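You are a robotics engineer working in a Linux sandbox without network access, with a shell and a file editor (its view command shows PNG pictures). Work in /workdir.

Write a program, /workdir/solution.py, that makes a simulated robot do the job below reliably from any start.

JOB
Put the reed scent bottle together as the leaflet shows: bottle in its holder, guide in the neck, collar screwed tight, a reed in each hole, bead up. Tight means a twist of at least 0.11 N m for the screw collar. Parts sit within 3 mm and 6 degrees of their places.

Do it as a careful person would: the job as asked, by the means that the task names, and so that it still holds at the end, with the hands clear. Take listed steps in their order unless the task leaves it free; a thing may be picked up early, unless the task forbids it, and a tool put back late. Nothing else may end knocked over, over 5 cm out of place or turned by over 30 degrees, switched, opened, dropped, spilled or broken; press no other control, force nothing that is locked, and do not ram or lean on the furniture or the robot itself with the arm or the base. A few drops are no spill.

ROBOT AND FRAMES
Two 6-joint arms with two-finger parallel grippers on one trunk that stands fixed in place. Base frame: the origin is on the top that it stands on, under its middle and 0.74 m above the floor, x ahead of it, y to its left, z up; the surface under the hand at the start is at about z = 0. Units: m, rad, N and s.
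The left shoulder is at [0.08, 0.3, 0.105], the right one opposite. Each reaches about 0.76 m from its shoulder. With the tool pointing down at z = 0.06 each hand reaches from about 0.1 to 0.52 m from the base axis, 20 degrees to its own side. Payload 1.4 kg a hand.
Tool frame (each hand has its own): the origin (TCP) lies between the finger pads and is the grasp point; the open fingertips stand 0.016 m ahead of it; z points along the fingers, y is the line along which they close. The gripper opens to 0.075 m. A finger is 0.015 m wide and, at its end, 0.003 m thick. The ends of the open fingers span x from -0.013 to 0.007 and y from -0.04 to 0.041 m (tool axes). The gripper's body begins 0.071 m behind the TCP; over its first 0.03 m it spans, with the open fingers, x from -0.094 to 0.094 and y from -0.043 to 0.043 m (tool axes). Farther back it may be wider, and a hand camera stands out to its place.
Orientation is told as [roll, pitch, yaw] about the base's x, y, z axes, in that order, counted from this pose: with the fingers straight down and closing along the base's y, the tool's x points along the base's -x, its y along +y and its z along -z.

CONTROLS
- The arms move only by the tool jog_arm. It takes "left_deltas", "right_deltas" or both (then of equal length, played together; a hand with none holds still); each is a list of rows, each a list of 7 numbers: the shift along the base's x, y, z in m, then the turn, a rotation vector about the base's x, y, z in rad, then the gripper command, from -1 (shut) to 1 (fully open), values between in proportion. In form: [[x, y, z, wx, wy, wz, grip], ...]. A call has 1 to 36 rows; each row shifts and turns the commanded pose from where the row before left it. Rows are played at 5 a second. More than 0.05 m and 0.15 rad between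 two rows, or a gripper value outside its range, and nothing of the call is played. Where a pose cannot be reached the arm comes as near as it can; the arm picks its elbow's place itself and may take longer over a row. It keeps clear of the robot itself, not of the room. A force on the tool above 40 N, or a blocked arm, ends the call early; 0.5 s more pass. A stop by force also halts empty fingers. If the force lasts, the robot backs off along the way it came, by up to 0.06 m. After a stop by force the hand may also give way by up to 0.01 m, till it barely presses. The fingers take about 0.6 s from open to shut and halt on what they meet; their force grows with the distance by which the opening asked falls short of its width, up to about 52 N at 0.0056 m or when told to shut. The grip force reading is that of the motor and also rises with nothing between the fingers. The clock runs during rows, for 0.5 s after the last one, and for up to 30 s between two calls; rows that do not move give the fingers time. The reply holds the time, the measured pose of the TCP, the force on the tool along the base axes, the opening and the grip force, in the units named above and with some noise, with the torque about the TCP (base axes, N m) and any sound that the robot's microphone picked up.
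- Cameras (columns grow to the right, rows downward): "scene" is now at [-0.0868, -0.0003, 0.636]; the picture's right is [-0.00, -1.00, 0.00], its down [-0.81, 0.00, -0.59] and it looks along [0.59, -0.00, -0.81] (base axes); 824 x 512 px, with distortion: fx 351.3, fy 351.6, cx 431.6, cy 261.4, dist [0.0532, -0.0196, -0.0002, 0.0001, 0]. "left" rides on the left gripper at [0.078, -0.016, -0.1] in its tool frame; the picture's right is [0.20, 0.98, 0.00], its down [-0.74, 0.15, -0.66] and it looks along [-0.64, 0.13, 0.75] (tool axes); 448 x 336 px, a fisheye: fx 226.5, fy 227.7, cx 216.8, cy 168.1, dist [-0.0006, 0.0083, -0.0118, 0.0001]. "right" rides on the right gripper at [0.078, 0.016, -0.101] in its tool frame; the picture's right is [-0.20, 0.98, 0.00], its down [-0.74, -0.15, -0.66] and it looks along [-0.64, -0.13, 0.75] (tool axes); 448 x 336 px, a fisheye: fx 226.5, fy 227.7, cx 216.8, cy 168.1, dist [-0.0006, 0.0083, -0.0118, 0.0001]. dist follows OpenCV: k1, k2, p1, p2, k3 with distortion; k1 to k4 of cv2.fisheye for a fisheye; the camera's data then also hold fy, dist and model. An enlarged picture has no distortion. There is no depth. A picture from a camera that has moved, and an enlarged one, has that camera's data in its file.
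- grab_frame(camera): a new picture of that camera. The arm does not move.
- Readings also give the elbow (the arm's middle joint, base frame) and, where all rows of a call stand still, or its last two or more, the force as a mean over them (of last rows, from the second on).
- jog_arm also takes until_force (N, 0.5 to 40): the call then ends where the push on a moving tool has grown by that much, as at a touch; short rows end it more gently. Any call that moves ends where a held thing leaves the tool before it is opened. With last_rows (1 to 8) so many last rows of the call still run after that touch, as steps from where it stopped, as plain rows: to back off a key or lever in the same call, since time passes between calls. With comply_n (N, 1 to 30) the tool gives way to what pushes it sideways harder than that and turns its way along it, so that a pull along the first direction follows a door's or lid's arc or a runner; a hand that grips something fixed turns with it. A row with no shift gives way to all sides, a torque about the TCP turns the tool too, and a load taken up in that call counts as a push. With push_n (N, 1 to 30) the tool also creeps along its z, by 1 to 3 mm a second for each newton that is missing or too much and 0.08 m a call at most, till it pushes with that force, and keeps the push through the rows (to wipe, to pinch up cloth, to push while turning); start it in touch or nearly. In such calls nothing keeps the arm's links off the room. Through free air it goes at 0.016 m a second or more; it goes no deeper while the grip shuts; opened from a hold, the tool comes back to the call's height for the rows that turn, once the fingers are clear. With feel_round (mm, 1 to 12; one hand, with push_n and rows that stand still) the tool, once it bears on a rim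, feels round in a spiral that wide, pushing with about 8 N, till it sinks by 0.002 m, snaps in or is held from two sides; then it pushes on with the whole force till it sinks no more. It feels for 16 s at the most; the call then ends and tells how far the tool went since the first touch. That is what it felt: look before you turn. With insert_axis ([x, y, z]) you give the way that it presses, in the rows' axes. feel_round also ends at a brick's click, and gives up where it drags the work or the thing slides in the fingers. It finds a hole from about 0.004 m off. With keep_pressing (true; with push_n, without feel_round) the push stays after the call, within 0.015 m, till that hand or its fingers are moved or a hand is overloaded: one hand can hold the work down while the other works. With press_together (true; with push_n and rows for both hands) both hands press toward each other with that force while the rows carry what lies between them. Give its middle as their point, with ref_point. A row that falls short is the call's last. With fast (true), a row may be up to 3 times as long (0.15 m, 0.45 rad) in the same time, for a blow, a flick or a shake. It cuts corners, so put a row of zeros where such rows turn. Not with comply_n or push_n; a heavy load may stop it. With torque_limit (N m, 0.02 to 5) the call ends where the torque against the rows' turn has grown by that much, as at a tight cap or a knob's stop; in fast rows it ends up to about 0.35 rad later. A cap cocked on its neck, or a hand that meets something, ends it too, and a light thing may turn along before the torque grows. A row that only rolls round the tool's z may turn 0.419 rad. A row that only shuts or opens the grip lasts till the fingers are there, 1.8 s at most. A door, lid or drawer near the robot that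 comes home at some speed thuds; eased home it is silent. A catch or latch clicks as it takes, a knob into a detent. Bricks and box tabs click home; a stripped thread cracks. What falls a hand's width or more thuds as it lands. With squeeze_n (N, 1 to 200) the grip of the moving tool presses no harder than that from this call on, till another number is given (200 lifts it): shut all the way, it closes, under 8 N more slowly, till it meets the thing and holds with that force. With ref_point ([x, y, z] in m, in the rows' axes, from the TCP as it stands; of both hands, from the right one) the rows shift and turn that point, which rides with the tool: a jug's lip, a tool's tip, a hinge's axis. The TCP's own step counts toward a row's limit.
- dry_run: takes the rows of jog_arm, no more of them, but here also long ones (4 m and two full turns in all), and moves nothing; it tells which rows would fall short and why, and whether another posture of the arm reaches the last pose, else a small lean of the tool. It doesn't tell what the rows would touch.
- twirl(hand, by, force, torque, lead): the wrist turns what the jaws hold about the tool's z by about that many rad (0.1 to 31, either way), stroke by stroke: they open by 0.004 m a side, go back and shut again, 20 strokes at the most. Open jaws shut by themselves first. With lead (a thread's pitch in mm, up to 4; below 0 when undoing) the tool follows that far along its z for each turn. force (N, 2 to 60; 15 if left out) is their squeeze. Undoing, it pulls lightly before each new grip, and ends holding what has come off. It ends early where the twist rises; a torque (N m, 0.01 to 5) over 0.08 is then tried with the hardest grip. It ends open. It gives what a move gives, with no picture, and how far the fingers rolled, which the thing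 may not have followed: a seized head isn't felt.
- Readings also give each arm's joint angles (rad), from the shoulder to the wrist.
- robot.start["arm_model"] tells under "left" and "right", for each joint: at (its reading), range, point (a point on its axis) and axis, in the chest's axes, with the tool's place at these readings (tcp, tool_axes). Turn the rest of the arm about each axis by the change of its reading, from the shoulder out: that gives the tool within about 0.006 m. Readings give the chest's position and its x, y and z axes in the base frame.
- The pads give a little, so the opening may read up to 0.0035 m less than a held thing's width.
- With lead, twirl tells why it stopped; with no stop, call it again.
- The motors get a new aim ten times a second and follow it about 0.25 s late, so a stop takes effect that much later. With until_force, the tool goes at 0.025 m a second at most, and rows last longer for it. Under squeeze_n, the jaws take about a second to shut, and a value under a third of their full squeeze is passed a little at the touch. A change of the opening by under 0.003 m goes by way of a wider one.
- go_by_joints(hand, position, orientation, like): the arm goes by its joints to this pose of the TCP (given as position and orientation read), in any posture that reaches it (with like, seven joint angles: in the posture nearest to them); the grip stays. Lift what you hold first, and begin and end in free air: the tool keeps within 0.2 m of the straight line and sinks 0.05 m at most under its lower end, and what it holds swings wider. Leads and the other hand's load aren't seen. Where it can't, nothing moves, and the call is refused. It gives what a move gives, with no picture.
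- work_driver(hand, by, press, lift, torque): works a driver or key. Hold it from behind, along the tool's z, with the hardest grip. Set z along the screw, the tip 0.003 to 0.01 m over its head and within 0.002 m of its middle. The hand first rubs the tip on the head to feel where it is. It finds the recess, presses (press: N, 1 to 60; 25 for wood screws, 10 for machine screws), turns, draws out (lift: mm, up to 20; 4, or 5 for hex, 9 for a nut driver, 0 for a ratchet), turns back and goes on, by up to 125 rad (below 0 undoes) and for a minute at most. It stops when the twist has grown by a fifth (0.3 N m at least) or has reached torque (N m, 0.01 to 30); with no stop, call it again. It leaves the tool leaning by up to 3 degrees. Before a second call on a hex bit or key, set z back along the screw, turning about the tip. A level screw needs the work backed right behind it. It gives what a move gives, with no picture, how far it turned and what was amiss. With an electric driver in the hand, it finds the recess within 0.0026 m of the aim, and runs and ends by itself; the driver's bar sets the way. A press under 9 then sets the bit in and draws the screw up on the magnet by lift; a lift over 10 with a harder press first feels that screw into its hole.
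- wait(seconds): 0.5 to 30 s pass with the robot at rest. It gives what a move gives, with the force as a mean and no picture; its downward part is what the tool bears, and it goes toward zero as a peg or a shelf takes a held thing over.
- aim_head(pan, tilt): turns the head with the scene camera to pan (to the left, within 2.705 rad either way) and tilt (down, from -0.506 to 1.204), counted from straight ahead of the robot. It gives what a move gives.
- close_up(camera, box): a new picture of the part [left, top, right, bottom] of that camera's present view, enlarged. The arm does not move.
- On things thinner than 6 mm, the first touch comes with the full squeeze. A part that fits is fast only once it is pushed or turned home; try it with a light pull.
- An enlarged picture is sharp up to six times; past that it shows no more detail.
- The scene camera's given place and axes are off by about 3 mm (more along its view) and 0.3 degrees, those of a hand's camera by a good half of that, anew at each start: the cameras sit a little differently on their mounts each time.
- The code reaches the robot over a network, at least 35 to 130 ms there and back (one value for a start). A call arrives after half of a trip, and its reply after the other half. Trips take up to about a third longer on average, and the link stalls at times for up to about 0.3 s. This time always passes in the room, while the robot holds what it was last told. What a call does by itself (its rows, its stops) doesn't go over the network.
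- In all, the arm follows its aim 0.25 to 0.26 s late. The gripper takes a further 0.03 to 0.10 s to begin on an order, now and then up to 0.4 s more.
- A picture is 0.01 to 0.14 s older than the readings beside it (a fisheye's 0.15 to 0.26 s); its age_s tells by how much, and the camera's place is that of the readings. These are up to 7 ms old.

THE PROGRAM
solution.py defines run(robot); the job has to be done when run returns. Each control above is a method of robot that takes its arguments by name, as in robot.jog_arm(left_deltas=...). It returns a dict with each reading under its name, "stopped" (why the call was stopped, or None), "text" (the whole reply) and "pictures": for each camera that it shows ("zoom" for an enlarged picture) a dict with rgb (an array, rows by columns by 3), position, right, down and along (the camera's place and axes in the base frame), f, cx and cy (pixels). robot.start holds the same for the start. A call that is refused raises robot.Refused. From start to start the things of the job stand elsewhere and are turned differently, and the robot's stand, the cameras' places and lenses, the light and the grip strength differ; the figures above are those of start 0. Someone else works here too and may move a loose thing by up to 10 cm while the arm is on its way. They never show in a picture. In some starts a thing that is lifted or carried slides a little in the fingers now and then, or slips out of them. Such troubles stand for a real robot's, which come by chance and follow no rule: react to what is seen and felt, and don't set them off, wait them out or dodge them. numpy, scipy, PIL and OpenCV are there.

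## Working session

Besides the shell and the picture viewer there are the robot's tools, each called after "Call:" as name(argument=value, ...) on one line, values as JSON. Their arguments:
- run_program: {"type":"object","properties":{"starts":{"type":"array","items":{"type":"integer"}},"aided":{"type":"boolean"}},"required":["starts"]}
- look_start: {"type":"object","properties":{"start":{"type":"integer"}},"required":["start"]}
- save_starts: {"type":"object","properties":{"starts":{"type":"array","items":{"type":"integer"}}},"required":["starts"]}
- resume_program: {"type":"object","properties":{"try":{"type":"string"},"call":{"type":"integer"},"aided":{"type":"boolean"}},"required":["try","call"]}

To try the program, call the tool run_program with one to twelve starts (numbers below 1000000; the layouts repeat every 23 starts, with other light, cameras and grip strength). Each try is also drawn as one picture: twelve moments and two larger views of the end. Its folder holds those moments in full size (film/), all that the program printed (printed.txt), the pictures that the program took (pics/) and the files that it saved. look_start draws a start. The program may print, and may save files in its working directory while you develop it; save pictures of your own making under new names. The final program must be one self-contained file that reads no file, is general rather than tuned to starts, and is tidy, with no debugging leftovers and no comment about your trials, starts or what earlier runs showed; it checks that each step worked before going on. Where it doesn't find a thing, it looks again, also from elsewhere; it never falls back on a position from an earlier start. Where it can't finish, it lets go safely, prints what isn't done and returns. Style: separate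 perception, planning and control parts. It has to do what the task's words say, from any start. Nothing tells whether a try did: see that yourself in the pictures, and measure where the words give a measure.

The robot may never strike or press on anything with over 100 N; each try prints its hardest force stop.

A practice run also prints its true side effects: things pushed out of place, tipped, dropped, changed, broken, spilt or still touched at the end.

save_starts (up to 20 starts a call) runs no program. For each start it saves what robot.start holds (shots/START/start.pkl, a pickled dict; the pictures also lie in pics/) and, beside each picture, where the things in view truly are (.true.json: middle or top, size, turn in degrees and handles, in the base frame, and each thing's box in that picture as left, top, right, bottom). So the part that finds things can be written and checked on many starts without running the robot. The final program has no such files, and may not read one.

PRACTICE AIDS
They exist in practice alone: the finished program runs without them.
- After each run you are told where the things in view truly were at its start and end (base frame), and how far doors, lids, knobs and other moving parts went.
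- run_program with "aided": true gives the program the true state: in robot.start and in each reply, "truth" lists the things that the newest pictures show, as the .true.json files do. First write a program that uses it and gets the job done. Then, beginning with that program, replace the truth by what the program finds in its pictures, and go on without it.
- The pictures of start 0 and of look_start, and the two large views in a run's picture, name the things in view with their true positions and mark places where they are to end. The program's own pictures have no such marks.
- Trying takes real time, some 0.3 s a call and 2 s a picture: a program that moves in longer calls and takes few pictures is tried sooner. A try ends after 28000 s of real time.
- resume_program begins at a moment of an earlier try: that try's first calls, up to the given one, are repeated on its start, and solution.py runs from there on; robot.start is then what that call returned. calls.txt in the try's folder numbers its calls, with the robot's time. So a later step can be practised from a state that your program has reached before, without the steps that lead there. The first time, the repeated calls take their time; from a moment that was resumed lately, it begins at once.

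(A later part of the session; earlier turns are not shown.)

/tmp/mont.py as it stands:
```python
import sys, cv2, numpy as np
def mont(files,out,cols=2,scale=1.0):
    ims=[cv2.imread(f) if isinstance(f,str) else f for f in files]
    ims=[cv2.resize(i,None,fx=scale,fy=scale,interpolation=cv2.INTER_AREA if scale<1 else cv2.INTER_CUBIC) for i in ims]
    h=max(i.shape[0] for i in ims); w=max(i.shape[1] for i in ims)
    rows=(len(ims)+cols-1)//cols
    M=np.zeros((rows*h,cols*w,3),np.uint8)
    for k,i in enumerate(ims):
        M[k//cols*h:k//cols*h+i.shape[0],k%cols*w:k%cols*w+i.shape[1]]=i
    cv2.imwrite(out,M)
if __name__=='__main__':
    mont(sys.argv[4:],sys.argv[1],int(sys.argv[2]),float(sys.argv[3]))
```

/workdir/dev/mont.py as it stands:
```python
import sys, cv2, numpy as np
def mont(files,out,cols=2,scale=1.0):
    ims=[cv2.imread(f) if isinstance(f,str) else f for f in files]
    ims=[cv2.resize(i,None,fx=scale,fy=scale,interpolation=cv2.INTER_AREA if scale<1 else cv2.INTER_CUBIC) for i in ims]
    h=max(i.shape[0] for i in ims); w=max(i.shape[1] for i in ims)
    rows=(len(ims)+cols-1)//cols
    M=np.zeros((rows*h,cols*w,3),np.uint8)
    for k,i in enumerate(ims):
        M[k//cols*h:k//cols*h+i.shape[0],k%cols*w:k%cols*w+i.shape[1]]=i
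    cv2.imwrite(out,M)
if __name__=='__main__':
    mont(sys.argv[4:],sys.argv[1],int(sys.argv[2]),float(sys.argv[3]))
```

Call:
run_program(starts=[46,48,51,52,53,57,58,59,61,63,64,67], aided=true)

```text
start 46: the program ran to its end; ended at 756 s after 383 calls; force stops 0; side effects: none; picture: runs/023_start46/film.png
truly, at the start (base frame, m): diffuser bottle middle [0.229, 0.178, 0.044], turned -113.0 degrees; reed guide middle [0.339, 0.388, 0.011], turned 103.0 degrees; diffuser reed middle [0.319, -0.163, 0.089], turned -80.0 degrees; diffuser reed middle [0.325, -0.196, 0.089], turned -80.0 degrees; diffuser reed middle [0.331, -0.23, 0.089], turned -80.0 degrees; diffuser reed middle [0.336, -0.263, 0.089], turned -80.0 degrees; diffuser reed middle [0.342, -0.297, 0.089], turned -80.0 degrees; screw collar middle [0.292, 0.271, 0.01], turned 110.0 degrees; reed rack middle [0.332, -0.229, 0.022], turned -80.0 degrees; leaflet middle [0.591, 0.157, 0.133], turned -77.0 degrees; bottle holder middle [0.35, 0.02, 0.016], turned -90.0 degrees
truly, at the end (base frame, m): diffuser bottle middle [0.35, 0.02, 0.056], turned -91.0 degrees; reed guide middle [0.35, 0.021, 0.102], turned 23.0 degrees; diffuser reed middle [0.356, 0.03, 0.099], turned -60.0 degrees; diffuser reed middle [0.361, 0.018, 0.099], turned -54.0 degrees; diffuser reed middle [0.351, 0.01, 0.099], turned -47.0 degrees; diffuser reed middle [0.34, 0.016, 0.099], turned -39.0 degrees; diffuser reed middle [0.343, 0.028, 0.099], turned -32.0 degrees; screw collar middle [0.35, 0.02, 0.098], turned 71.0 degrees; reed rack middle [0.332, -0.229, 0.022], turned -80.0 degrees
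Trouble: the bottle did not go home.
Trouble: the left camera does not show the guide where it was.
Done: the reed scent bottle is put together.

start 48: the program ran to its end; ended at 635 s after 265 calls; force stops 0; side effects: reed is still touched; picture: runs/023_start48/film.png
truly, at the start (base frame, m): diffuser bottle middle [0.084, -0.116, 0.044], turned -43.0 degrees; reed guide middle [0.25, 0.068, 0.011], turned 178.0 degrees; diffuser reed middle [0.328, -0.302, 0.089], turned -88.0 degrees; diffuser reed middle [0.333, -0.334, 0.088], turned -65.0 degrees; diffuser reed middle [0.33, -0.37, 0.089], turned -88.0 degrees; diffuser reed middle [0.331, -0.404, 0.089], turned -88.0 degrees; diffuser reed middle [0.332, -0.438, 0.089], turned -88.0 degrees; screw collar middle [0.179, 0.137, 0.01], turned 29.0 degrees; reed rack middle [0.332, -0.369, 0.022], turned -88.0 degrees; leaflet middle [0.497, -0.175, 0.133], turned -89.0 degrees; bottle holder middle [0.2, -0.18, 0.016], turned -90.0 degrees
truly, at the end (base frame, m): diffuser bottle middle [0.2, -0.18, 0.056], turned -92.0 degrees; reed guide middle [0.199, -0.18, 0.102], turned 153.0 degrees; diffuser reed middle [0.328, -0.302, 0.089], turned -88.0 degrees; diffuser reed middle [0.333, -0.334, 0.088], turned -65.0 degrees; diffuser reed middle [0.226, -0.177, 0.293], turned -36.0 degrees; diffuser reed middle [0.331, -0.404, 0.089], turned -88.0 degrees; diffuser reed middle [0.332, -0.438, 0.089], turned -88.0 degrees; screw collar middle [0.2, -0.18, 0.098], turned -8.0 degrees; bottle holder middle [0.2, -0.18, 0.016], turned -90.0 degrees; leaflet middle [0.497, -0.175, 0.133], turned -89.0 degrees; reed rack middle [0.332, -0.369, 0.022], turned -88.0 degrees
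Trouble: the held reed is not to be seen.
Trouble: the held reed is not to be seen.
Trouble: the held reed is not to be seen.
Trouble: the held reed is not to be seen.
Trouble: the held reed is not to be seen.
Giving up: 5 tries in a row went wrong.
Not done: 5 of the reeds are not in the guide; the right hand still holds the reed.

start 51: the program ran to its end; ended at 657 s after 311 calls; force stops 0; side effects: none; picture: runs/023_start51/film.png
truly, at the start (base frame, m): diffuser bottle middle [0.263, 0.083, 0.044], turned -85.0 degrees; reed guide middle [0.359, -0.024, 0.011], turned 50.0 degrees; diffuser reed middle [0.341, -0.311, 0.089], turned -97.0 degrees; diffuser reed middle [0.336, -0.345, 0.089], turned -97.0 degrees; diffuser reed middle [0.332, -0.378, 0.089], turned -97.0 degrees; diffuser reed middle [0.328, -0.412, 0.089], turned -97.0 degrees; diffuser reed middle [0.324, -0.446, 0.089], turned -97.0 degrees; screw collar middle [0.035, -0.134, 0.01], turned -171.0 degrees; reed rack middle [0.334, -0.378, 0.022], turned -97.0 degrees; bottle holder middle [0.3, -0.18, 0.016], turned -90.0 degrees
truly, at the end (base frame, m): diffuser bottle middle [0.3, -0.18, 0.056], turned 178.0 degrees; reed guide middle [0.3, -0.18, 0.102], turned 28.0 degrees; diffuser reed middle [0.31, -0.182, 0.099], turned -70.0 degrees; diffuser reed middle [0.302, -0.19, 0.099], turned -49.0 degrees; diffuser reed middle [0.291, -0.185, 0.099], turned -53.0 degrees; diffuser reed middle [0.305, -0.17, 0.099], turned -50.0 degrees; diffuser reed middle [0.293, -0.173, 0.098], turned -44.0 degrees; screw collar middle [0.3, -0.18, 0.098], turned -157.0 degrees; reed rack middle [0.334, -0.378, 0.022], turned -97.0 degrees; leaflet middle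 [0.51, -0.248, 0.133], turned -88.0 degrees
Done: the reed scent bottle is put together.

start 52: the program ran to its end; ended at 657 s after 301 calls; force stops 0; side effects: none; picture: runs/023_start52/film.png
truly, at the start (base frame, m): diffuser bottle middle [0.363, 0.27, 0.044], turned -159.0 degrees; reed guide middle [0.205, -0.091, 0.011], turned -79.0 degrees; diffuser reed middle [0.387, -0.194, 0.089], turned -119.0 degrees; diffuser reed middle [0.371, -0.224, 0.089], turned -119.0 degrees; diffuser reed middle [0.354, -0.254, 0.089], turned -119.0 degrees; diffuser reed middle [0.338, -0.283, 0.089], turned -119.0 degrees; diffuser reed middle [0.322, -0.311, 0.089], turned -122.0 degrees; screw collar middle [0.473, 0.006, 0.01], turned -35.0 degrees; reed rack middle [0.356, -0.254, 0.022], turned -119.0 degrees; bottle holder middle [0.35, -0.08, 0.016], turned -90.0 degrees; leaflet middle [0.631, -0.056, 0.133], turned -86.0 degrees
truly, at the end (base frame, m): diffuser bottle middle [0.35, -0.08, 0.056], turned 89.0 degrees; reed guide middle [0.349, -0.08, 0.102], turned -95.0 degrees; diffuser reed middle [0.359, -0.077, 0.099], turned -100.0 degrees; diffuser reed middle [0.355, -0.089, 0.099], turned -137.0 degrees; diffuser reed middle [0.34, -0.076, 0.099], turned -92.0 degrees; diffuser reed middle [0.351, -0.07, 0.098], turned -124.0 degrees; diffuser reed middle [0.343, -0.088, 0.099], turned -125.0 degrees; screw collar middle [0.35, -0.08, 0.098], turned -22.0 degrees; reed rack middle [0.356, -0.253, 0.022], turned -119.0 degrees
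Done: the reed scent bottle is put together.

start 53: the program ran to its end; ended at 658 s after 335 calls; force stops 0; side effects: none; picture: runs/023_start53/film.png
truly, at the start (base frame, m): diffuser bottle middle [0.161, -0.237, 0.044], turned 109.0 degrees; reed guide middle [0.249, -0.048, 0.011], turned 60.0 degrees; diffuser reed middle [0.358, -0.337, 0.089], turned -55.0 degrees; diffuser reed middle [0.377, -0.363, 0.089], turned -55.0 degrees; diffuser reed middle [0.398, -0.392, 0.089], turned -60.0 degrees; diffuser reed middle [0.414, -0.42, 0.089], turned -56.0 degrees; diffuser reed middle [0.434, -0.448, 0.089], turned -55.0 degrees; screw collar middle [0.289, 0.138, 0.01], turned -20.0 degrees; reed rack middle [0.396, -0.391, 0.022], turned -55.0 degrees; bottle holder middle [0.35, -0.18, 0.016], turned -90.0 degrees
truly, at the end (base frame, m): diffuser bottle middle [0.35, -0.18, 0.056], turned 88.0 degrees; reed guide middle [0.35, -0.18, 0.102], turned 17.0 degrees; diffuser reed middle [0.351, -0.191, 0.099], turned 17.0 degrees; diffuser reed middle [0.36, -0.184, 0.099], turned 7.0 degrees; diffuser reed middle [0.34, -0.183, 0.099], turned 36.0 degrees; diffuser reed middle [0.357, -0.172, 0.099], turned 14.0 degrees; diffuser reed middle [0.344, -0.172, 0.099], turned -12.0 degrees; screw collar middle [0.35, -0.18, 0.098], turned -62.0 degrees; reed rack middle [0.396, -0.391, 0.022], turned -55.0 degrees
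Trouble: the left camera does not show the bottle where it was.
Done: the reed scent bottle is put together.

start 57: the program ran to its end; ended at 690 s after 337 calls; force stops 0; side effects: none; picture: runs/023_start57/film.png
truly, at the start (base frame, m): diffuser bottle middle [0.28, -0.034, 0.044], turned 47.0 degrees; reed guide middle [0.374, -0.094, 0.011], turned 83.0 degrees; diffuser reed middle [0.303, -0.344, 0.089], turned -109.0 degrees; diffuser reed middle [0.292, -0.376, 0.089], turned -109.0 degrees; diffuser reed middle [0.281, -0.408, 0.089], turned -109.0 degrees; diffuser reed middle [0.27, -0.44, 0.089], turned -109.0 degrees; diffuser reed middle [0.259, -0.473, 0.089], turned -109.0 degrees; screw collar middle [0.177, -0.132, 0.01], turned -169.0 degrees; reed rack middle [0.282, -0.408, 0.022], turned -109.0 degrees; bottle holder middle [0.35, -0.23, 0.016], turned -90.0 degrees
truly, at the end (base frame, m): diffuser bottle middle [0.35, -0.23, 0.056], turned -91.0 degrees; reed guide middle [0.35, -0.23, 0.102], turned 59.0 degrees; diffuser reed middle [0.34, -0.227, 0.099], turned -89.0 degrees; diffuser reed middle [0.345, -0.239, 0.099], turned -78.0 degrees; diffuser reed middle [0.357, -0.238, 0.099], turned -64.0 degrees; diffuser reed middle [0.349, -0.219, 0.099], turned -62.0 degrees; diffuser reed middle [0.36, -0.226, 0.098], turned -57.0 degrees; screw collar middle [0.35, -0.23, 0.098], turned 134.0 degrees; reed rack middle [0.282, -0.408, 0.022], turned -109.0 degrees; bottle holder middle [0.35, -0.23, 0.016], turned -91.0 degrees
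Trouble: the bottle did not go home.
Done: the reed scent bottle is put together.

start 58: the program ran to its end; ended at 570 s after 271 calls; force stops 0; side effects: none; picture: runs/023_start58/film.png
truly, at the start (base frame, m): diffuser bottle middle [0.11, -0.122, 0.044], turned 168.0 degrees; reed guide middle [0.169, 0.027, 0.011], turned 147.0 degrees; diffuser reed middle [0.273, -0.363, 0.089], turned -121.0 degrees; diffuser reed middle [0.256, -0.392, 0.089], turned -121.0 degrees; diffuser reed middle [0.238, -0.421, 0.089], turned -121.0 degrees; diffuser reed middle [0.221, -0.45, 0.089], turned -121.0 degrees; diffuser reed middle [0.203, -0.479, 0.089], turned -121.0 degrees; screw collar middle [0.342, -0.017, 0.01], turned -175.0 degrees; reed rack middle [0.24, -0.421, 0.022], turned -121.0 degrees
truly, at the end (base frame, m): diffuser bottle middle [0.3, -0.18, 0.056], turned 88.0 degrees; reed guide middle [0.3, -0.18, 0.102], turned 101.0 degrees; diffuser reed middle [0.273, -0.363, 0.089], turned -121.0 degrees; diffuser reed middle [0.256, -0.392, 0.089], turned -121.0 degrees; diffuser reed middle [0.238, -0.421, 0.089], turned -121.0 degrees; diffuser reed middle [0.221, -0.45, 0.089], turned -121.0 degrees; diffuser reed middle [0.203, -0.479, 0.089], turned -121.0 degrees; screw collar middle [0.3, -0.18, 0.098], turned 166.0 degrees; reed rack middle [0.24, -0.421, 0.022], turned -121.0 degrees; bottle holder middle [0.3, -0.18, 0.016], turned -90.0 degrees; leaflet middle [0.576, -0.205, 0.133], turned -88.0 degrees
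Trouble: the right camera does not face what it should show.
Trouble: the right camera does not face what it should show.
Trouble: the right camera does not face what it should show.
Trouble: there is no clear way for the arm.
Trouble: there is no clear way for the arm.
Giving up: 5 tries in a row went wrong.
Not done: 5 of the reeds are not in the guide.

start 59: the program ran to its end; ended at 685 s after 318 calls; force stops 0; side effects: none; picture: runs/023_start59/film.png
truly, at the start (base frame, m): diffuser bottle middle [0.146, 0.19, 0.044], turned -171.0 degrees; reed guide middle [0.183, -0.057, 0.011], turned 63.0 degrees; diffuser reed middle [0.314, -0.154, 0.089], turned -69.0 degrees; diffuser reed middle [0.326, -0.186, 0.089], turned -69.0 degrees; diffuser reed middle [0.338, -0.218, 0.089], turned -69.0 degrees; diffuser reed middle [0.35, -0.25, 0.089], turned -69.0 degrees; diffuser reed middle [0.361, -0.282, 0.089], turned -69.0 degrees; screw collar middle [0.105, -0.063, 0.01], turned -78.0 degrees; reed rack middle [0.339, -0.217, 0.022], turned -69.0 degrees; bottle holder middle [0.3, -0.03, 0.016], turned -90.0 degrees; leaflet middle [0.527, 0.0, 0.133], turned -86.0 degrees
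truly, at the end (base frame, m): diffuser bottle middle [0.3, -0.03, 0.056], turned 89.0 degrees; reed guide middle [0.3, -0.03, 0.102], turned 53.0 degrees; diffuser reed middle [0.306, -0.038, 0.099], turned -52.0 degrees; diffuser reed middle [0.29, -0.026, 0.099], turned -44.0 degrees; diffuser reed middle [0.294, -0.038, 0.099], turned -34.0 degrees; diffuser reed middle [0.3, -0.019, 0.099], turned -58.0 degrees; diffuser reed middle [0.31, -0.027, 0.099], turned -26.0 degrees; screw collar middle [0.3, -0.03, 0.098], turned -50.0 degrees; reed rack middle [0.338, -0.217, 0.022], turned -71.0 degrees
Trouble: proud
Done: the reed scent bottle is put together.

start 61: the program ran to its end; ended at 810 s after 381 calls; force stops 0; side effects: none; picture: runs/023_start61/film.png
truly, at the start (base frame, m): diffuser bottle middle [0.316, -0.04, 0.044], turned -113.0 degrees; reed guide middle [0.395, 0.074, 0.011], turned -131.0 degrees; diffuser reed middle [0.388, -0.306, 0.089], turned -126.0 degrees; diffuser reed middle [0.368, -0.333, 0.089], turned -126.0 degrees; diffuser reed middle [0.348, -0.361, 0.089], turned -126.0 degrees; diffuser reed middle [0.328, -0.388, 0.089], turned -126.0 degrees; diffuser reed middle [0.308, -0.415, 0.089], turned -126.0 degrees; screw collar middle [0.112, -0.05, 0.01], turned -124.0 degrees; reed rack middle [0.35, -0.361, 0.022], turned -126.0 degrees; leaflet middle [0.603, -0.104, 0.133], turned -91.0 degrees
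truly, at the end (base frame, m): diffuser bottle middle [0.35, -0.18, 0.056], turned 88.0 degrees; reed guide middle [0.35, -0.18, 0.102], turned -164.0 degrees; diffuser reed middle [0.36, -0.176, 0.099], turned -103.0 degrees; diffuser reed middle [0.35, -0.169, 0.099], turned -155.0 degrees; diffuser reed middle [0.356, -0.188, 0.099], turned -149.0 degrees; diffuser reed middle [0.34, -0.176, 0.098], turned -81.0 degrees; diffuser reed middle [0.344, -0.187, 0.099], turned -79.0 degrees; screw collar middle [0.35, -0.18, 0.098], turned -179.0 degrees; reed rack middle [0.35, -0.361, 0.022], turned -126.0 degrees; bottle holder middle [0.35, -0.18, 0.016], turned -90.0 degrees
Trouble: the bottle is not in the fingers as it was.
Trouble: the bottle did not go home.
Done: the reed scent bottle is put together.

start 63: the program ran to its end; ended at 658 s after 340 calls; force stops 0; side effects: none; picture: runs/023_start63/film.png
truly, at the start (base frame, m): diffuser bottle middle [0.184, -0.005, 0.044], turned 44.0 degrees; reed guide middle [0.235, -0.082, 0.011], turned 30.0 degrees; diffuser reed middle [0.27, -0.194, 0.089], turned -54.0 degrees; diffuser reed middle [0.29, -0.219, 0.089], turned -54.0 degrees; diffuser reed middle [0.31, -0.25, 0.089], turned -55.0 degrees; diffuser reed middle [0.329, -0.277, 0.089], turned -54.0 degrees; diffuser reed middle [0.349, -0.305, 0.089], turned -54.0 degrees; screw collar middle [0.291, 0.202, 0.01], turned -48.0 degrees; reed rack middle [0.311, -0.248, 0.022], turned -54.0 degrees; bottle holder middle [0.35, -0.08, 0.016], turned -90.0 degrees; leaflet middle [0.586, -0.147, 0.133], turned -97.0 degrees
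truly, at the end (base frame, m): diffuser bottle middle [0.35, -0.08, 0.056], turned -2.0 degrees; reed guide middle [0.35, -0.08, 0.102], turned 10.0 degrees; diffuser reed middle [0.339, -0.082, 0.098], turned -1.0 degrees; diffuser reed middle [0.345, -0.071, 0.099], turned -36.0 degrees; diffuser reed middle [0.348, -0.09, 0.099], turned -32.0 degrees; diffuser reed middle [0.36, -0.085, 0.099], turned 21.0 degrees; diffuser reed middle [0.357, -0.073, 0.099], turned -11.0 degrees; screw collar middle [0.35, -0.08, 0.098], turned -80.0 degrees; reed rack middle [0.311, -0.248, 0.022], turned -55.0 degrees
Done: the reed scent bottle is put together.

start 64: the program ran to its end; ended at 690 s after 350 calls; force stops 0; side effects: none; picture: runs/023_start64/film.png
truly, at the start (base frame, m): diffuser bottle middle [0.337, 0.256, 0.044], turned 59.0 degrees; reed guide middle [0.21, 0.118, 0.011], turned 66.0 degrees; diffuser reed middle [0.292, -0.026, 0.089], turned -116.0 degrees; diffuser reed middle [0.278, -0.057, 0.089], turned -116.0 degrees; diffuser reed middle [0.263, -0.087, 0.089], turned -116.0 degrees; diffuser reed middle [0.248, -0.118, 0.089], turned -116.0 degrees; diffuser reed middle [0.233, -0.148, 0.089], turned -116.0 degrees; screw collar middle [0.363, 0.398, 0.01], turned -48.0 degrees; bottle holder middle [0.35, 0.12, 0.016], turned -90.0 degrees; reed rack middle [0.264, -0.087, 0.022], turned -116.0 degrees; leaflet middle [0.573, 0.034, 0.133], turned -102.0 degrees
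truly, at the end (base frame, m): diffuser bottle middle [0.35, 0.12, 0.056], turned -1.0 degrees; reed guide middle [0.35, 0.12, 0.102], turned 103.0 degrees; diffuser reed middle [0.341, 0.114, 0.099], turned -110.0 degrees; diffuser reed middle [0.342, 0.126, 0.099], turned -109.0 degrees; diffuser reed middle [0.352, 0.109, 0.098], turned -129.0 degrees; diffuser reed middle [0.354, 0.129, 0.099], turned -118.0 degrees; diffuser reed middle [0.36, 0.119, 0.098], turned -114.0 degrees; screw collar middle [0.35, 0.12, 0.098], turned -98.0 degrees
Done: the reed scent bottle is put together.

start 67: the program ran to its end; ended at 851 s after 437 calls; force stops 0; side effects: none; picture: runs/023_start67/film.png
truly, at the start (base frame, m): diffuser bottle middle [0.177, 0.071, 0.044], turned -157.0 degrees; reed guide middle [0.091, -0.056, 0.011], turned 156.0 degrees; diffuser reed middle [0.37, -0.273, 0.089], turned -120.0 degrees; diffuser reed middle [0.353, -0.303, 0.089], turned -120.0 degrees; diffuser reed middle [0.336, -0.332, 0.089], turned -120.0 degrees; diffuser reed middle [0.319, -0.362, 0.089], turned -120.0 degrees; diffuser reed middle [0.303, -0.391, 0.089], turned -120.0 degrees; screw collar middle [0.3, 0.138, 0.01], turned -36.0 degrees; reed rack middle [0.338, -0.333, 0.022], turned -120.0 degrees; leaflet middle [0.542, -0.129, 0.133], turned -89.0 degrees; bottle holder middle [0.25, -0.13, 0.016], turned -90.0 degrees
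truly, at the end (base frame, m): diffuser bottle middle [0.25, -0.13, 0.056], turned 178.0 degrees; reed guide middle [0.25, -0.13, 0.102], turned 131.0 degrees; diffuser reed middle [0.26, -0.126, 0.099], turned -83.0 degrees; diffuser reed middle [0.257, -0.138, 0.099], turned -122.0 degrees; diffuser reed middle [0.25, -0.12, 0.099], turned -114.0 degrees; diffuser reed middle [0.241, -0.128, 0.099], turned -65.0 degrees; diffuser reed middle [0.245, -0.139, 0.099], turned -61.0 degrees; screw collar middle [0.25, -0.13, 0.098], turned -59.0 degrees; reed rack middle [0.338, -0.333, 0.022], turned -120.0 degrees
Trouble: the bottle did not go home.
Trouble: proud
Trouble: proud
Trouble: proud
Done: the reed scent bottle is put together.
Not sure: one reed was not seen to go all the way down.
```

```bash
cd /workdir; for s in 46 57 61 67; do echo == $s; grep -n -B16 "did not go home" runs/023_start$s/log.txt | cut -c1-170; grep -A1 "did not go home" runs/023_start$s/log.txt | tail -1 | tr ';' '\n' | grep "bottle\|holder"; done
```

```text
== 46
32-[34 67s] put left bottle 
33-[36 72s]   fit 019_holder_register q 0.99 n 77 [ 0.4 -0.4  1.  -5.2 -3.4 -2.9] sd [0.1 0.1 0.2 5.4 2.5 1.5]
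34-[36 72s]   fit 020_bottle_measure_load q 0.46 n 38 [ 0.1  0.4 -0.3  0.9  0.3 -2.8] sd [0.2 0.1 0.2 2.7 4.7 5.7]
35-[36 72s]   fit 021_bottle_measure_load q 0.68 n 56 [ 1.3  0.3 -2.2  0.7  9.2 -3.6] sd [0.2 0.1 0.2 2.6 5.7 5.9]
36-[38 75s]   fit 022_holder_register q 1.00 n 74 [-0.1 -0.3  0.6 -1.2 -0.8 -0.9] sd [0.1 0.1 0.2 5.3 2.4 1.6]
37-[38 75s]   fit 023_bottle_measure_load q 0.59 n 49 [-0.2  0.1  0.  -0.8 -2.1 -2.3] sd [0.2 0.1 0.1 2.5 4.5 6.1]
38-[38 75s]   fit 024_bottle_measure_load q 0.71 n 58 [-0.2  0.1 -0.1 -0.1 26.2 -0.9] sd [0.2 0.1 0.2 2.6 6.2 5.5]
39-[41 80s]   line_up 3 calls [  0.   -1.   -0.  -11.  -10.   -1.9] -> [-0.6  0.1 -0.  -8.6 -9.1 -1.6]
40-[42 80s]   fit 025_holder_register q 1.00 n 75 [ 0.1 -0.3  0.5 -1.7 -0.6 -1.8] sd [0.1 0.1 0.2 4.9 2.2 1.5]
41-[42 80s]   fit 026_bottle_measure_load q 0.60 n 50 [-0.1  0.2  0.2 -1.7 -1.5 -2.3] sd [0.2 0.1 0.1 2.4 4.  5.6]
42-[42 80s]   fit 027_bottle_measure_load q 0.62 n 51 [-0.2  0.2  0.3 -1.3 -5.1 -3.1] sd [0.2 0.1 0.2 2.4 5.3 5.7]
43-[42 80s]   line_up 0 calls [-0.5 -0.  -0.  -9.3 -9.1 -2.9] -> [-0.5 -0.  -0.  -9.3 -9.1 -2.9]
44-[46 88s]   fit 028_holder_register q 0.97 n 74 [-0.1  0.4 -0.4  1.6  0.4  2.1] sd [0.1 0.1 0.2 4.9 2.1 1.5]
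45-[46 88s]   fit 029_bottle_measure_load q 0.55 n 46 [-0.3  0.3 -0.1 -1.8 -3.   0. ] sd [0.2 0.1 0.1 2.6 4.7 6.5]
46-[46 88s]   fit 030_bottle_measure_load q 0.52 n 43 [  0.9   0.1   0.2  -4.8 -98.2   1.4] sd [0.2 0.1 0.2 2.4 5.  5.5]
47-[46 88s] seen at [-0.1 -1.9  4.6]
48:[46 88s] Trouble: the bottle did not go home.
[46 88s]    truth bottle [0.349, 0.02, 0.063] -90.0 2
 holder [0.35, 0.02, 0.016] -90.0 0
== 57
36-[36 73s]   fit 022_holder_register q 0.98 n 58 [ 0.3 -0.4 -0.2 -1.5 -2.3 -6.8] sd [0.1 0.1 0.2 7.4 3.6 1.6]
37-[36 73s]   fit 023_bottle_measure_load q 0.58 n 47 [ 0.1 -1.1 -0.  -0.9 -1.2  3.1] sd [0.2 0.1 0.2 3.6 3.8 6.6]
38-[36 73s]   fit 024_bottle_measure_load q 0.51 n 43 [  0.7  -1.   -4.    1.5 -25.1   2.2] sd [0.2 0.1 0.3 2.8 4.8 6.1]
39-[41 81s]   line_up 5 calls [  0.8   0.1  -0.    0.8 -14.2  -0.2] -> [ 0.8  0.6 -0.   2.2 -8.8 -0.4]
40-[42 81s]   fit 025_holder_register q 0.98 n 58 [ 0.1 -0.3 -0.  -1.5 -1.3 -3.9] sd [0.1 0.1 0.2 7.1 3.4 1.6]
41-[42 81s]   fit 026_bottle_measure_load q 0.59 n 47 [ 0.1 -1.  -0.3 -1.3 -2.6  3.4] sd [0.2 0.1 0.2 3.5 3.8 6.3]
42-[42 81s]   fit 027_bottle_measure_load q 0.56 n 48 [  0.8  -0.9  -4.1   2.9 -24.9   2.2] sd [0.2 0.1 0.2 2.7 4.8 6. ]
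43-[46 87s]   line_up 4 calls [ 0.8  0.4 -0.   1.3 -9.4 -0.1] -> [-0.1 -0.6 -0.   0.  -7.6 -4.2]
44-[47 87s]   fit 028_holder_register q 0.98 n 58 [ 0.1  0.5  0.   1.3 -1.1 -1.1] sd [0.1 0.1 0.2 6.7 3.1 1.6]
45-[47 87s]   fit 029_bottle_measure_load q 0.51 n 41 [ 0.4 -0.9  0.   0.9 -3.1  3.5] sd [0.2 0.1 0.2 4.1 3.8 6.5]
46-[47 87s]   fit 030_bottle_measure_load q 0.56 n 47 [  0.9  -0.9  -3.7   3.8 -28.3   1.1] sd [0.2 0.1 0.3 3.  4.9 6.3]
47-[47 87s]   line_up 0 calls [-0.   0.1 -0.   0.8 -8.  -2.5] -> [-0.   0.1 -0.   0.8 -8.  -2.5]
48-[51 96s]   fit 031_holder_register q 1.00 n 50 [ 0.   0.7 -0.6  0.1 -0.1  0.1] sd [0.1 0.1 0.2 7.1 3.6 1.6]
49-[51 96s]   fit 032_bottle_measure_load q 0.44 n 35 [-0.  -0.9  0.2 -4.5  0.6  1.7] sd [0.2 0.1 0.2 3.1 4.5 7.5]
50-[51 96s]   fit 033_bottle_measure_load q 0.38 n 32 [ 0.3 -0.8 -4.8 -1.7 -7.7  2.8] sd [0.2 0.1 0.3 3.1 7.9 6.9]
51-[51 96s] seen at [ 1.4 -0.1  5. ]
52:[51 96s] Trouble: the bottle did not go home.
[51 96s]    truth bottle [0.349, -0.231, 0.057] -90.0 2
 holder [0.35, -0.23, 0.016] -90.0 0
== 61
99-[75 167s]   line_up 0 calls [-0.9 -0.3 -0.6 -3.7  4.1  3.5] -> [-0.9 -0.3 -0.6 -3.7  4.1  3.5]
100-[76 169s]   grip width 49.9 force 43.1
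101-[78 171s]   fit 060_bottle_measure_load q 0.88 n 71 [-0.7  0.2  0.2  0.2  3.2 -2. ] sd [0.1 0.1 0.2 3.  2.1 5.6]
102-[78 171s]   fit 061_bottle_measure_load q 0.88 n 71 [-0.7  0.2  0.3 -1.   2.9 -1.2] sd [0.1 0.1 0.2 3.5 2.1 5.7]
103-[78 171s] put right bottle 
104-[80 177s]   fit 062_holder_register q 0.98 n 58 [-0.1 -0.7 -0.4 -1.3  0.4 -3.1] sd [0.1 0.1 0.2 6.  3.3 1.6]
105-[80 177s]   fit 063_bottle_measure_load q 0.24 n 19 [ 0.1 -0.6  0.   0.5 -1.6  3. ] sd [0.2 0.1 0.4 4.3 4.7 6.9]
106-[80 177s]   fit 064_bottle_measure_load q 0.66 n 54 [  0.7  -1.1  -7.8  -3.4 -68.3   3.7] sd [0.2 0.1 0.2 2.6 4.2 6.4]
107-[82 179s]   fit 065_holder_register q 0.98 n 58 [-0.7 -0.3 -0.3 -0.5  1.8 -2. ] sd [0.1 0.1 0.2 6.2 3.  1.4]
108-[82 179s]   fit 066_bottle_measure_load q 0.58 n 47 [ 0.2  0.3 -0.2 -1.  -2.2  0.7] sd [0.1 0.1 0.2 2.3 3.3 5.9]
109-[82 179s]   fit 067_bottle_measure_load q 0.57 n 47 [ 0.2  0.3 -0.2 -1.5 -2.9  0.7] sd [0.1 0.1 0.2 2.3 4.  6. ]
110-[82 179s]   line_up 0 calls [ -0.4   0.4  -0.    7.2 -10.6   3. ] -> [ -0.4   0.4  -0.    7.2 -10.6   3. ]
111-[85 185s]   fit 068_holder_register q 1.00 n 59 [-0.8  0.4 -0.4 -0.8 -0.9  0.5] sd [0.1 0.1 0.2 6.2 2.9 1.4]
112-[85 185s]   fit 069_bottle_measure_load q 0.52 n 42 [ 0.3 -0.1 -0.1 -3.  -3.1  0.8] sd [0.1 0.1 0.2 2.8 4.6 7.1]
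113-[85 185s]   fit 070_bottle_measure_load q 0.67 n 55 [  1.2   0.1   0.8   3.1 -66.9  -1.6] sd [0.2 0.1 0.3 2.8 3.5 5.7]
114-[85 185s] seen at [-4.6 -0.2  0.7]
115:[85 185s] Trouble: the bottle did not go home.
[85 185s]    truth bottle [0.35, -0.179, 0.056] -180.0 1
 holder [0.35, -0.18, 0.016] -90.0 0
== 67
66-[67 146s]   line_up 2 calls [-0.1 -1.8 -1.3 -2.9  3.8 -1.9] -> [-0.4 -0.8 -0.7 -2.   4.3 -1.8]
67-[68 148s]   grip width 49.6 force 44.7
68-[70 151s]   fit 031_bottle_measure_load q 0.68 n 56 [-0.4  0.1 -0.4  3.2  3.1  1.1] sd [0.1 0.1 0.1 3.5 2.4 5.2]
69-[70 151s]   fit 032_bottle_measure_load q 0.68 n 56 [-0.4  0.1 -0.4  5.   3.6  1.4] sd [0.1 0.2 0.1 4.4 2.5 5.3]
70-[70 151s] put right bottle 
71-[72 158s]   fit 033_holder_register q 0.97 n 75 [-0.7  0.1 -1.5 -1.5  3.   8.8] sd [0.1 0.1 0.2 6.  2.7 1.6]
72-[72 158s]   fit 034_bottle_measure_load q 0.51 n 42 [ 0.4 -0.1  0.3  3.9 -3.3 -0.6] sd [0.2 0.1 0.2 2.7 4.  6.3]
73-[72 158s]   fit 035_bottle_measure_load q 0.57 n 46 [ 1.8 -1.2 -0.6 -0.9 28.8  7.1] sd [0.2 0.1 0.2 2.8 6.8 6. ]
74-[74 160s]   fit 036_holder_register q 0.99 n 74 [-0.3 -0.2 -0.4  0.   5.3  3.6] sd [0.1 0.1 0.2 5.7 2.5 1.6]
75-[74 160s]   fit 037_bottle_measure_load q 0.49 n 40 [ 0.3 -0.2  0.4  3.3 -3.5 -2.2] sd [0.2 0.1 0.1 2.7 3.9 6.5]
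76-[74 160s]   fit 038_bottle_measure_load q 0.60 n 48 [ 1.9 -1.2 -2.  -0.6  8.4  7. ] sd [0.2 0.1 0.3 2.9 7.3 6.5]
77-[74 160s]   line_up 0 calls [  0.4   0.4   0.   13.9 -14.9   4.9] -> [  0.4   0.4   0.   13.9 -14.9   4.9]
78-[77 165s]   fit 039_holder_register q 1.00 n 75 [ 0.8 -0.1 -0.3 -2.1 -0.6 -0.1] sd [0.1 0.1 0.2 5.3 2.2 1.6]
79-[77 165s]   fit 040_bottle_measure_load q 0.41 n 34 [-0.   0.2 -0.2  5.1 -2.4 -3.4] sd [0.2 0.1 0.2 3.2 5.4 6.8]
80-[77 165s]   fit 041_bottle_measure_load q 0.80 n 48 [  2.6  -1.3  12.    1.7 -17.8   0.6] sd [0.2 0.1 0.4 2.6 7.5 5.9]
81-[77 165s] seen at [ 2.7 -1.5 11.8]
82:[77 165s] Trouble: the bottle did not go home.
[77 165s]    truth bottle [0.249, -0.131, 0.056] 90.0 0
 holder [0.25, -0.13, 0.016] -90.0 0
```

```bash
cd /workdir; for s in 48 58; do echo == $s; sed -n '/CHECKPOINT tight/,$p' runs/023_start$s/log.txt | grep -v "truth\|fit_any\|height_in\|holder_is\|find rack\|CHECKP" | cut -c1-170 | head -48; done
```

```text
== 48
[157 335s] take_reed
[157 335s] park left
[157 335s] reed right 0.9 -0.25405296202182326 [ 338.4 -372.3    7.8]
[157 335s] calibrate right
[157 335s] calibrate right 
[160 351s]   fit 092_rack_register q 0.85 n 76 [-2.8  3.2 -4.4  4.3 18.8  7.9] sd [0.3 0.2 0.3 2.7 2.7 3.1]
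[162 356s]   fit 093_rack_register q 0.95 n 83 [-2.6 -0.5 -0.  -6.2  3.7 -6.9] sd [0.3 0.1 0.3 3.7 2.4 3.6]
[165 362s]   stem 094_stem_look_at_reed q 1.00 n 38 [ 0.4  1.   0.   0.2 -0.1  0. ] sd [ 2.8  1.2  1.  10.1 18.7 20. ] tip [0.4 1.  0. ]
[165 362s]   bead q 0.95 [ -0.1  -0.   -0.6  -4.7 -10.2  -1.1]
[167 366s]   line_up 0 calls [-0.5 -1.4  0.7  7.8  0.2 -3.5] -> [-0.5 -1.4  0.7  7.8  0.2 -3.5]
[168 369s]   grip width 9.6 force 23.1
[169 372s] bring_reed right
[169 372s]   approach cost -0.03
[169 372s]   hole 2 yaw 0.68 flaws 0.42 [41.6 17.2 17.2]
[174 388s]   fit 095_holder_register q 0.71 n 154 [-21.1  26.4  -1.2  55.4 109.1  18.2] sd [0.3 0.5 0.3 2.1 1.5 5.6]
[176 388s]   guide q 0.95 [-0.6  0.4 -0.  -0.1 -0.1  2.1]
[176 388s]   guide q 0.90 [-0.4 -0.   0.4 -0.1  0.   3.4]
[176 388s]   stem 096_stem_measure_reed q 1.00 n 91 [ -2.1   0.6   2.5 -20.8   2.8   0. ] sd [0.2 0.2 0.5 2.2 2.  1. ] tip [-2.6 -2.6  2.6]
[180 395s]   guide q 0.88 [ 0.1 -0.1  0.  -0.1 -0.1 -0.7]
[180 395s]   guide q 0.95 [-0.6 -0.   0.3 -0.1 -0.1 -2.1]
[180 395s]   stem 097_stem_measure_reed q 1.00 n 59 [-0.6 -1.5 -0.   4.8  0.1  0. ] sd [0.2 0.2 0.2 2.7 3.3 1. ] tip [-0.6 -0.7  0. ]
[182 399s]   line_up 2 calls [ -0.3  -1.7   0.   36.6 -58.1  -4.4] -> [ -0.2   0.5   0.   10.4  -5.2 -18.1]
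[184 399s]   guide q 0.90 [-0.1  0.1  0.  -0.1 -0.1  0.2]
[184 399s]   guide q 0.93 [-0.5 -0.2  0.3 -0.  -0.1  3.5]
[184 399s]   stem 098_stem_measure_reed q 1.00 n 71 [-0.  -0.  -0.   1.7 -1.3  0. ] sd [0.2 0.2 0.2 2.3 2.3 1. ] tip [0.2 0.2 0. ]
[184 399s]   line_up 0 calls [ -0.5   0.3   0.    8.7  -3.9 -18.1] -> [ -0.5   0.3   0.    8.7  -3.9 -18.1]
[189 408s]   fit 099_guide_guide_in q 0.78 n 132 [-0.2 -0.2  0.  -0.  -0.1  0.4] sd [0.1 0.1 0.1 1.  1.  5.7]
[189 408s]   guide q 0.88 [-0.6 -0.3  0.1  0.1 -0.1 -0.6]
[189 408s]   stem 102_stem_measure_reed q 0.08 n 7 [-0.9 -3.1  0.  -3.4  3.8 -0. ] sd [0.5 0.4 0.2 9.  6.  1. ] tip [-1.5 -3.6  0.1]
[189 408s] Trouble: the held reed is not to be seen.
[189 408s] recover
[190 414s] park right
[192 425s] park left
[201 434s] reeds 4 4
[201 434s] bring_reed right
[201 434s]   approach cost -0.03
[201 434s]   hole 2 yaw 0.68 flaws 0.43 [41.6 17.2 17.2]
[206 461s]   fit 110_holder_register q 0.80 n 202 [-8.2 10.1 -0.3 15.7 46.2 14.2] sd [0.3 0.5 0.3 2.1 2.5 5.6]
[208 461s]   guide q 0.95 [-0.4 -0.2  0.  -0.1 -0.1  2.5]
[208 461s]   fit 111_guide_guide_in q 0.79 n 123 [ -0.3   0.   -0.1   0.1  -0.1 -12.1] sd [ 0.3  0.5  0.3  1.   1.  10.3]
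[208 461s]   stem 114_stem_measure_reed q 0.12 n 11 [ -2.8  -2.6   0.   32.3 115.7  -0. ] sd [ 0.3  0.4  3.  10.3  5.   1. ] tip [-20.5   2.4   1.1]
[208 461s] Trouble: the held reed is not to be seen.
[208 461s] recover
[209 466s] park right
[211 476s] park left
[219 484s] reeds 4 4
[219 484s] bring_reed right
[219 484s]   approach cost 0.77
== 58
[193 392s] take_reed
[193 392s] park left
[193 392s] reed right 0.9 -0.26590204221106306 [ 276.4 -358.9    7.6]
[193 392s] calibrate right
[193 392s] calibrate right 
[196 402s]   fit 083_rack_register q 0.89 n 81 [-2.4 -5.8 -1.1 -7.9  6.9  4.9] sd [0.3 0.1 0.2 2.4 2.4 2.9]
[198 408s] Trouble: the right camera does not face what it should show.
[198 408s] recover
[198 408s] park left
[199 409s] park right
[205 413s] reeds 3 3
[205 413s] park left 
[205 413s] park right 
[209 421s] reeds 2 3
[209 421s] park left 
[209 421s] park right 
[213 426s] reeds 2 3
[213 426s] park left 
[214 432s] park right 
[218 437s] reeds 0 3
[218 437s] park left 
[219 444s] park right 
[222 452s] reeds 0 3
[222 452s] park left 
[222 452s] park right 
[226 456s] reeds 4 4
[228 459s] park left
[229 462s] park right
[230 465s] take_reed
[230 465s] park left
[230 465s] reed right 0.9 -0.26597606009233726 [ 276.3 -358.9    7.6]
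[230 465s] calibrate right
[230 465s] calibrate right 
[233 474s]   fit 087_rack_register q 0.89 n 82 [-0.4 -1.4 -0.6 -0.6  4.6  6.1] sd [0.3 0.1 0.2 2.1 2.3 2.9]
[235 481s] Trouble: the right camera does not face what it should show.
[235 481s] recover
[235 481s] park left
[236 482s] park right
[242 486s] reeds 4 4
[242 486s] park left 
[242 486s] park right 
[246 493s] reeds 2 4
[246 493s] park left 
[246 493s] park right 
[250 498s] reeds 2 4
[250 498s] park left 
[251 504s] park right 
[255 510s] reeds 1 5
```

```bash
cd /workdir; for s in 59 67; do grep -B5 -A1 "proud" runs/023_start$s/log.txt | cut -c1-150 | grep -v truth;  grep -A1 "proud" runs/023_start$s/log.txt | grep truth | tr ';' '\n' | grep "reed \[0.[23][0-9]*, -0.[01]"; done; grep -B8 -A1 "not in the fingers" runs/023_start61/log.txt | cut -c1-150; cd runs/023_start48/dbg; python3 /workdir/dev/mont.py /tmp/m.png 3 0.8 098_stem*_0.jpg 102_stem*_0.jpg 114_stem*_0.jpg 098_stem*_1.jpg 102_stem*_1.jpg 114_stem*_1.jpg; grep "^18[2-9]" ../moves.txt | cut -c1-220
```

```text
[305 653s] settle_reed right  
[307 653s]   guide q 0.95 [ -0.1   0.1  -0.   -0.    0.  -13.6]
[307 653s]   guide q 0.89 [ 1.9  0.4 -0.4  0.   0.   1.8]
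[307 653s]   stem 130_stem_look_at_hole q 0.52 n 16 [-0.  -0.4  0.   1.6 -0.1  0. ] sd [ 0.5  0.2  0.1 17.8 25.   1. ] tip [-0.  -0.2  0. ]
[307 653s]   stem 131_stem_look_at_hole q 1.00 n 30 [-0.1  0.   0.  -0.2 -1.1  0. ] sd [ 0.2  0.5  0.1 24.8 10.   1. ] tip [-0.  0.  0.]
[307 653s] Trouble: proud
 reed [0.306, -0.038, 0.099] -52.0 0
 reed [0.29, -0.026, 0.099] -44.0 0
 reed [0.294, -0.038, 0.099] -34.0 1
 reed [0.3, -0.019, 0.099] -58.0 0
 reed [0.31, -0.027, 0.099] -26.0 0
[384 756s] settle_reed right  
[386 756s]   guide q 0.90 [  0.4   0.    0.   -0.1  -0.1 -62.2]
[386 756s]   guide q 0.89 [ 0.8  0.1  0.1 -0.2 -0.   6.6]
[386 756s]   stem 167_stem_look_at_hole q 0.56 n 18 [-0.  -0.1  0.  12.8 -5.1  0. ] sd [ 0.5  0.3  0.1 15.7 23.8  1. ] tip [0.5 1.1 0. ]
[386 756s]   stem 168_stem_look_at_hole q 1.00 n 31 [ 0.2 -0.1  0.   1.6  4.7  0. ] sd [ 0.3  0.5  0.1 23.9 11.7  1. ] tip [-0.2  0.1  0. ]
[386 756s] Trouble: proud
[392 768s]   guide q 0.89 [ 0.   0.   0.  -0.  -0.1  0.7]
[392 768s]   guide q 0.92 [ 0.8  0.1  0.1 -0.2 -0.   4.7]
[392 768s]   stem 169_stem_look_at_hole q 0.56 n 18 [-0.  -0.1  0.  14.9 -6.   0. ] sd [ 0.5  0.3  0.1 15.7 23.8  1. ] tip [0.5 1.3 0. ]
[392 768s]   stem 170_stem_look_at_hole q 1.00 n 31 [ 0.2 -0.1  0.   1.6  4.7  0. ] sd [ 0.3  0.5  0.1 23.9 11.7  1. ] tip [-0.2  0.1  0. ]
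[392 768s] Trouble: proud
[398 776s]   guide q 0.90 [-0.   0.   0.  -0.  -0.1  1.6]
[398 776s]   guide q 0.90 [ 0.9  0.1  0.1 -0.2 -0.   3.2]
[398 776s]   stem 171_stem_look_at_hole q 0.56 n 18 [-0.  -0.1  0.  14.9 -6.   0. ] sd [ 0.5  0.3  0.1 15.7 23.8  1. ] tip [0.5 1.3 0. ]
[398 776s]   stem 172_stem_look_at_hole q 1.00 n 31 [ 0.2 -0.1  0.   1.6  4.7  0. ] sd [ 0.3  0.5  0.1 23.9 11.7  1. ] tip [-0.2  0.1  0. ]
[398 776s] Trouble: proud
 reed [0.258, -0.138, 0.099] -122.0 1
 reed [0.248, -0.12, 0.099] -114.0 0
 reed [0.24, -0.129, 0.099] -65.0 0
 reed [0.246, -0.139, 0.099] -61.0 0
 reed [0.258, -0.138, 0.099] -122.0 1
 reed [0.248, -0.12, 0.099] -114.0 0
 reed [0.24, -0.129, 0.099] -65.0 0
 reed [0.246, -0.139, 0.099] -61.0 0
 reed [0.258, -0.138, 0.099] -122.0 1
 reed [0.248, -0.12, 0.099] -114.0 0
 reed [0.24, -0.129, 0.099] -65.0 0
 reed [0.246, -0.139, 0.099] -61.0 0
[40 95s]   fit 029_bottle_measure_load q 0.48 n 40 [ 1.8 -0.5 -4.1  1.3 12.7  3.7] sd [0.3 0.1 0.2 2.6 7.4 6. ]
[42 98s]   fit 030_holder_register q 0.99 n 75 [ 0.2 -0.1  0.   1.4 -2.8 -1.7] sd [0.1 0.1 0.2 5.6 2.4 1.6]
[42 98s]   fit 031_bottle_measure_load q 0.43 n 35 [-0.  -0.5 -0.4 -2.6  1.5  7.1] sd [0.2 0.1 0.2 3.  5.1 6.5]
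[42 98s]   fit 032_bottle_measure_load q 0.33 n 28 [ 2.5 -0.3 -4.5  1.6 20.1  3.6] sd [0.3 0.1 0.2 2.6 8.4 6.3]
[42 98s]   line_up 0 calls [  0.7  -0.7  -0.    5.4 -16.1  -2.5] -> [  0.7  -0.7  -0.    5.4 -16.1  -2.5]
[45 104s]   fit 033_holder_register q 1.00 n 75 [-0.6 -0.3 -0.7 -1.3  0.1 -0.2] sd [0.1 0.1 0.2 5.1 2.3 1.6]
[45 104s]   fit 034_bottle_measure_load q 0.25 n 20 [ 0.6 -0.9 -0.3 -2.2 -0.   3.3] sd [0.3 0.1 0.3 2.8 5.6 6.9]
[45 104s]   fit 035_bottle_measure_load q 0.44 n 28 [  1.2  -0.9   9.4   1.7 -29.6  -1.8] sd [ 0.2  0.1  0.5  2.7 10.   5.9]
[45 104s] Trouble: the bottle is not in the fingers as it was.
[45 104s]    truth bottle [0.348, -0.18, 0.057] -180.0 2; guide [0.395, 0.074, 0.011] -131.0 0; reed [0.388, -0.306, 0.089] -126.0 1; reed [0.368, -0.
182 right 0 2 want [ 0.  19.7 -7.1  0.   0.   2.6] miss [-5.8  2.8 -0.6  0.3  9.6  5.8] bias [ 16.1   3.7  -7.3   0.2 -15.6 -11.5] fr [10.6 11.6 17.4 21.1 19.5 17.5] F [-0.1, -0.7, -1.8]
185 right 1 9 want [  0. 104.   0.   0.   0.   0.] miss [-3.7 10.   6.8 28.6 26.1  8.2] bias [ 16.1   3.7  -7.3   0.2 -15.6 -11.5] fr [10.6 11.6 17.4 21.1 19.5 17.5] F [-3.1, 1.2, 0.9]
186 right 1 8 want [ 0.  93.5  0.   0.   0.   0. ] miss [-7.3  1.1 11.8 54.6  3.2 -0.6] bias [ 16.1   3.7  -7.3   0.2 -15.6 -11.5] fr [10.6 11.6 17.4 21.1 19.5 17.5] F [-1.4, 1.7, 3.7]
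187 right 1 7 want [ 0.  74.6  0.   0.   0.   0. ] miss [ 8.9 12.3  5.6 34.7 -2.6 -3.8] bias [ 16.1   3.7  -7.3   0.2 -15.6 -11.5] fr [10.6 11.6 17.4 21.1 19.5 17.5] F [-0.2, 0.5, 2.8]
```

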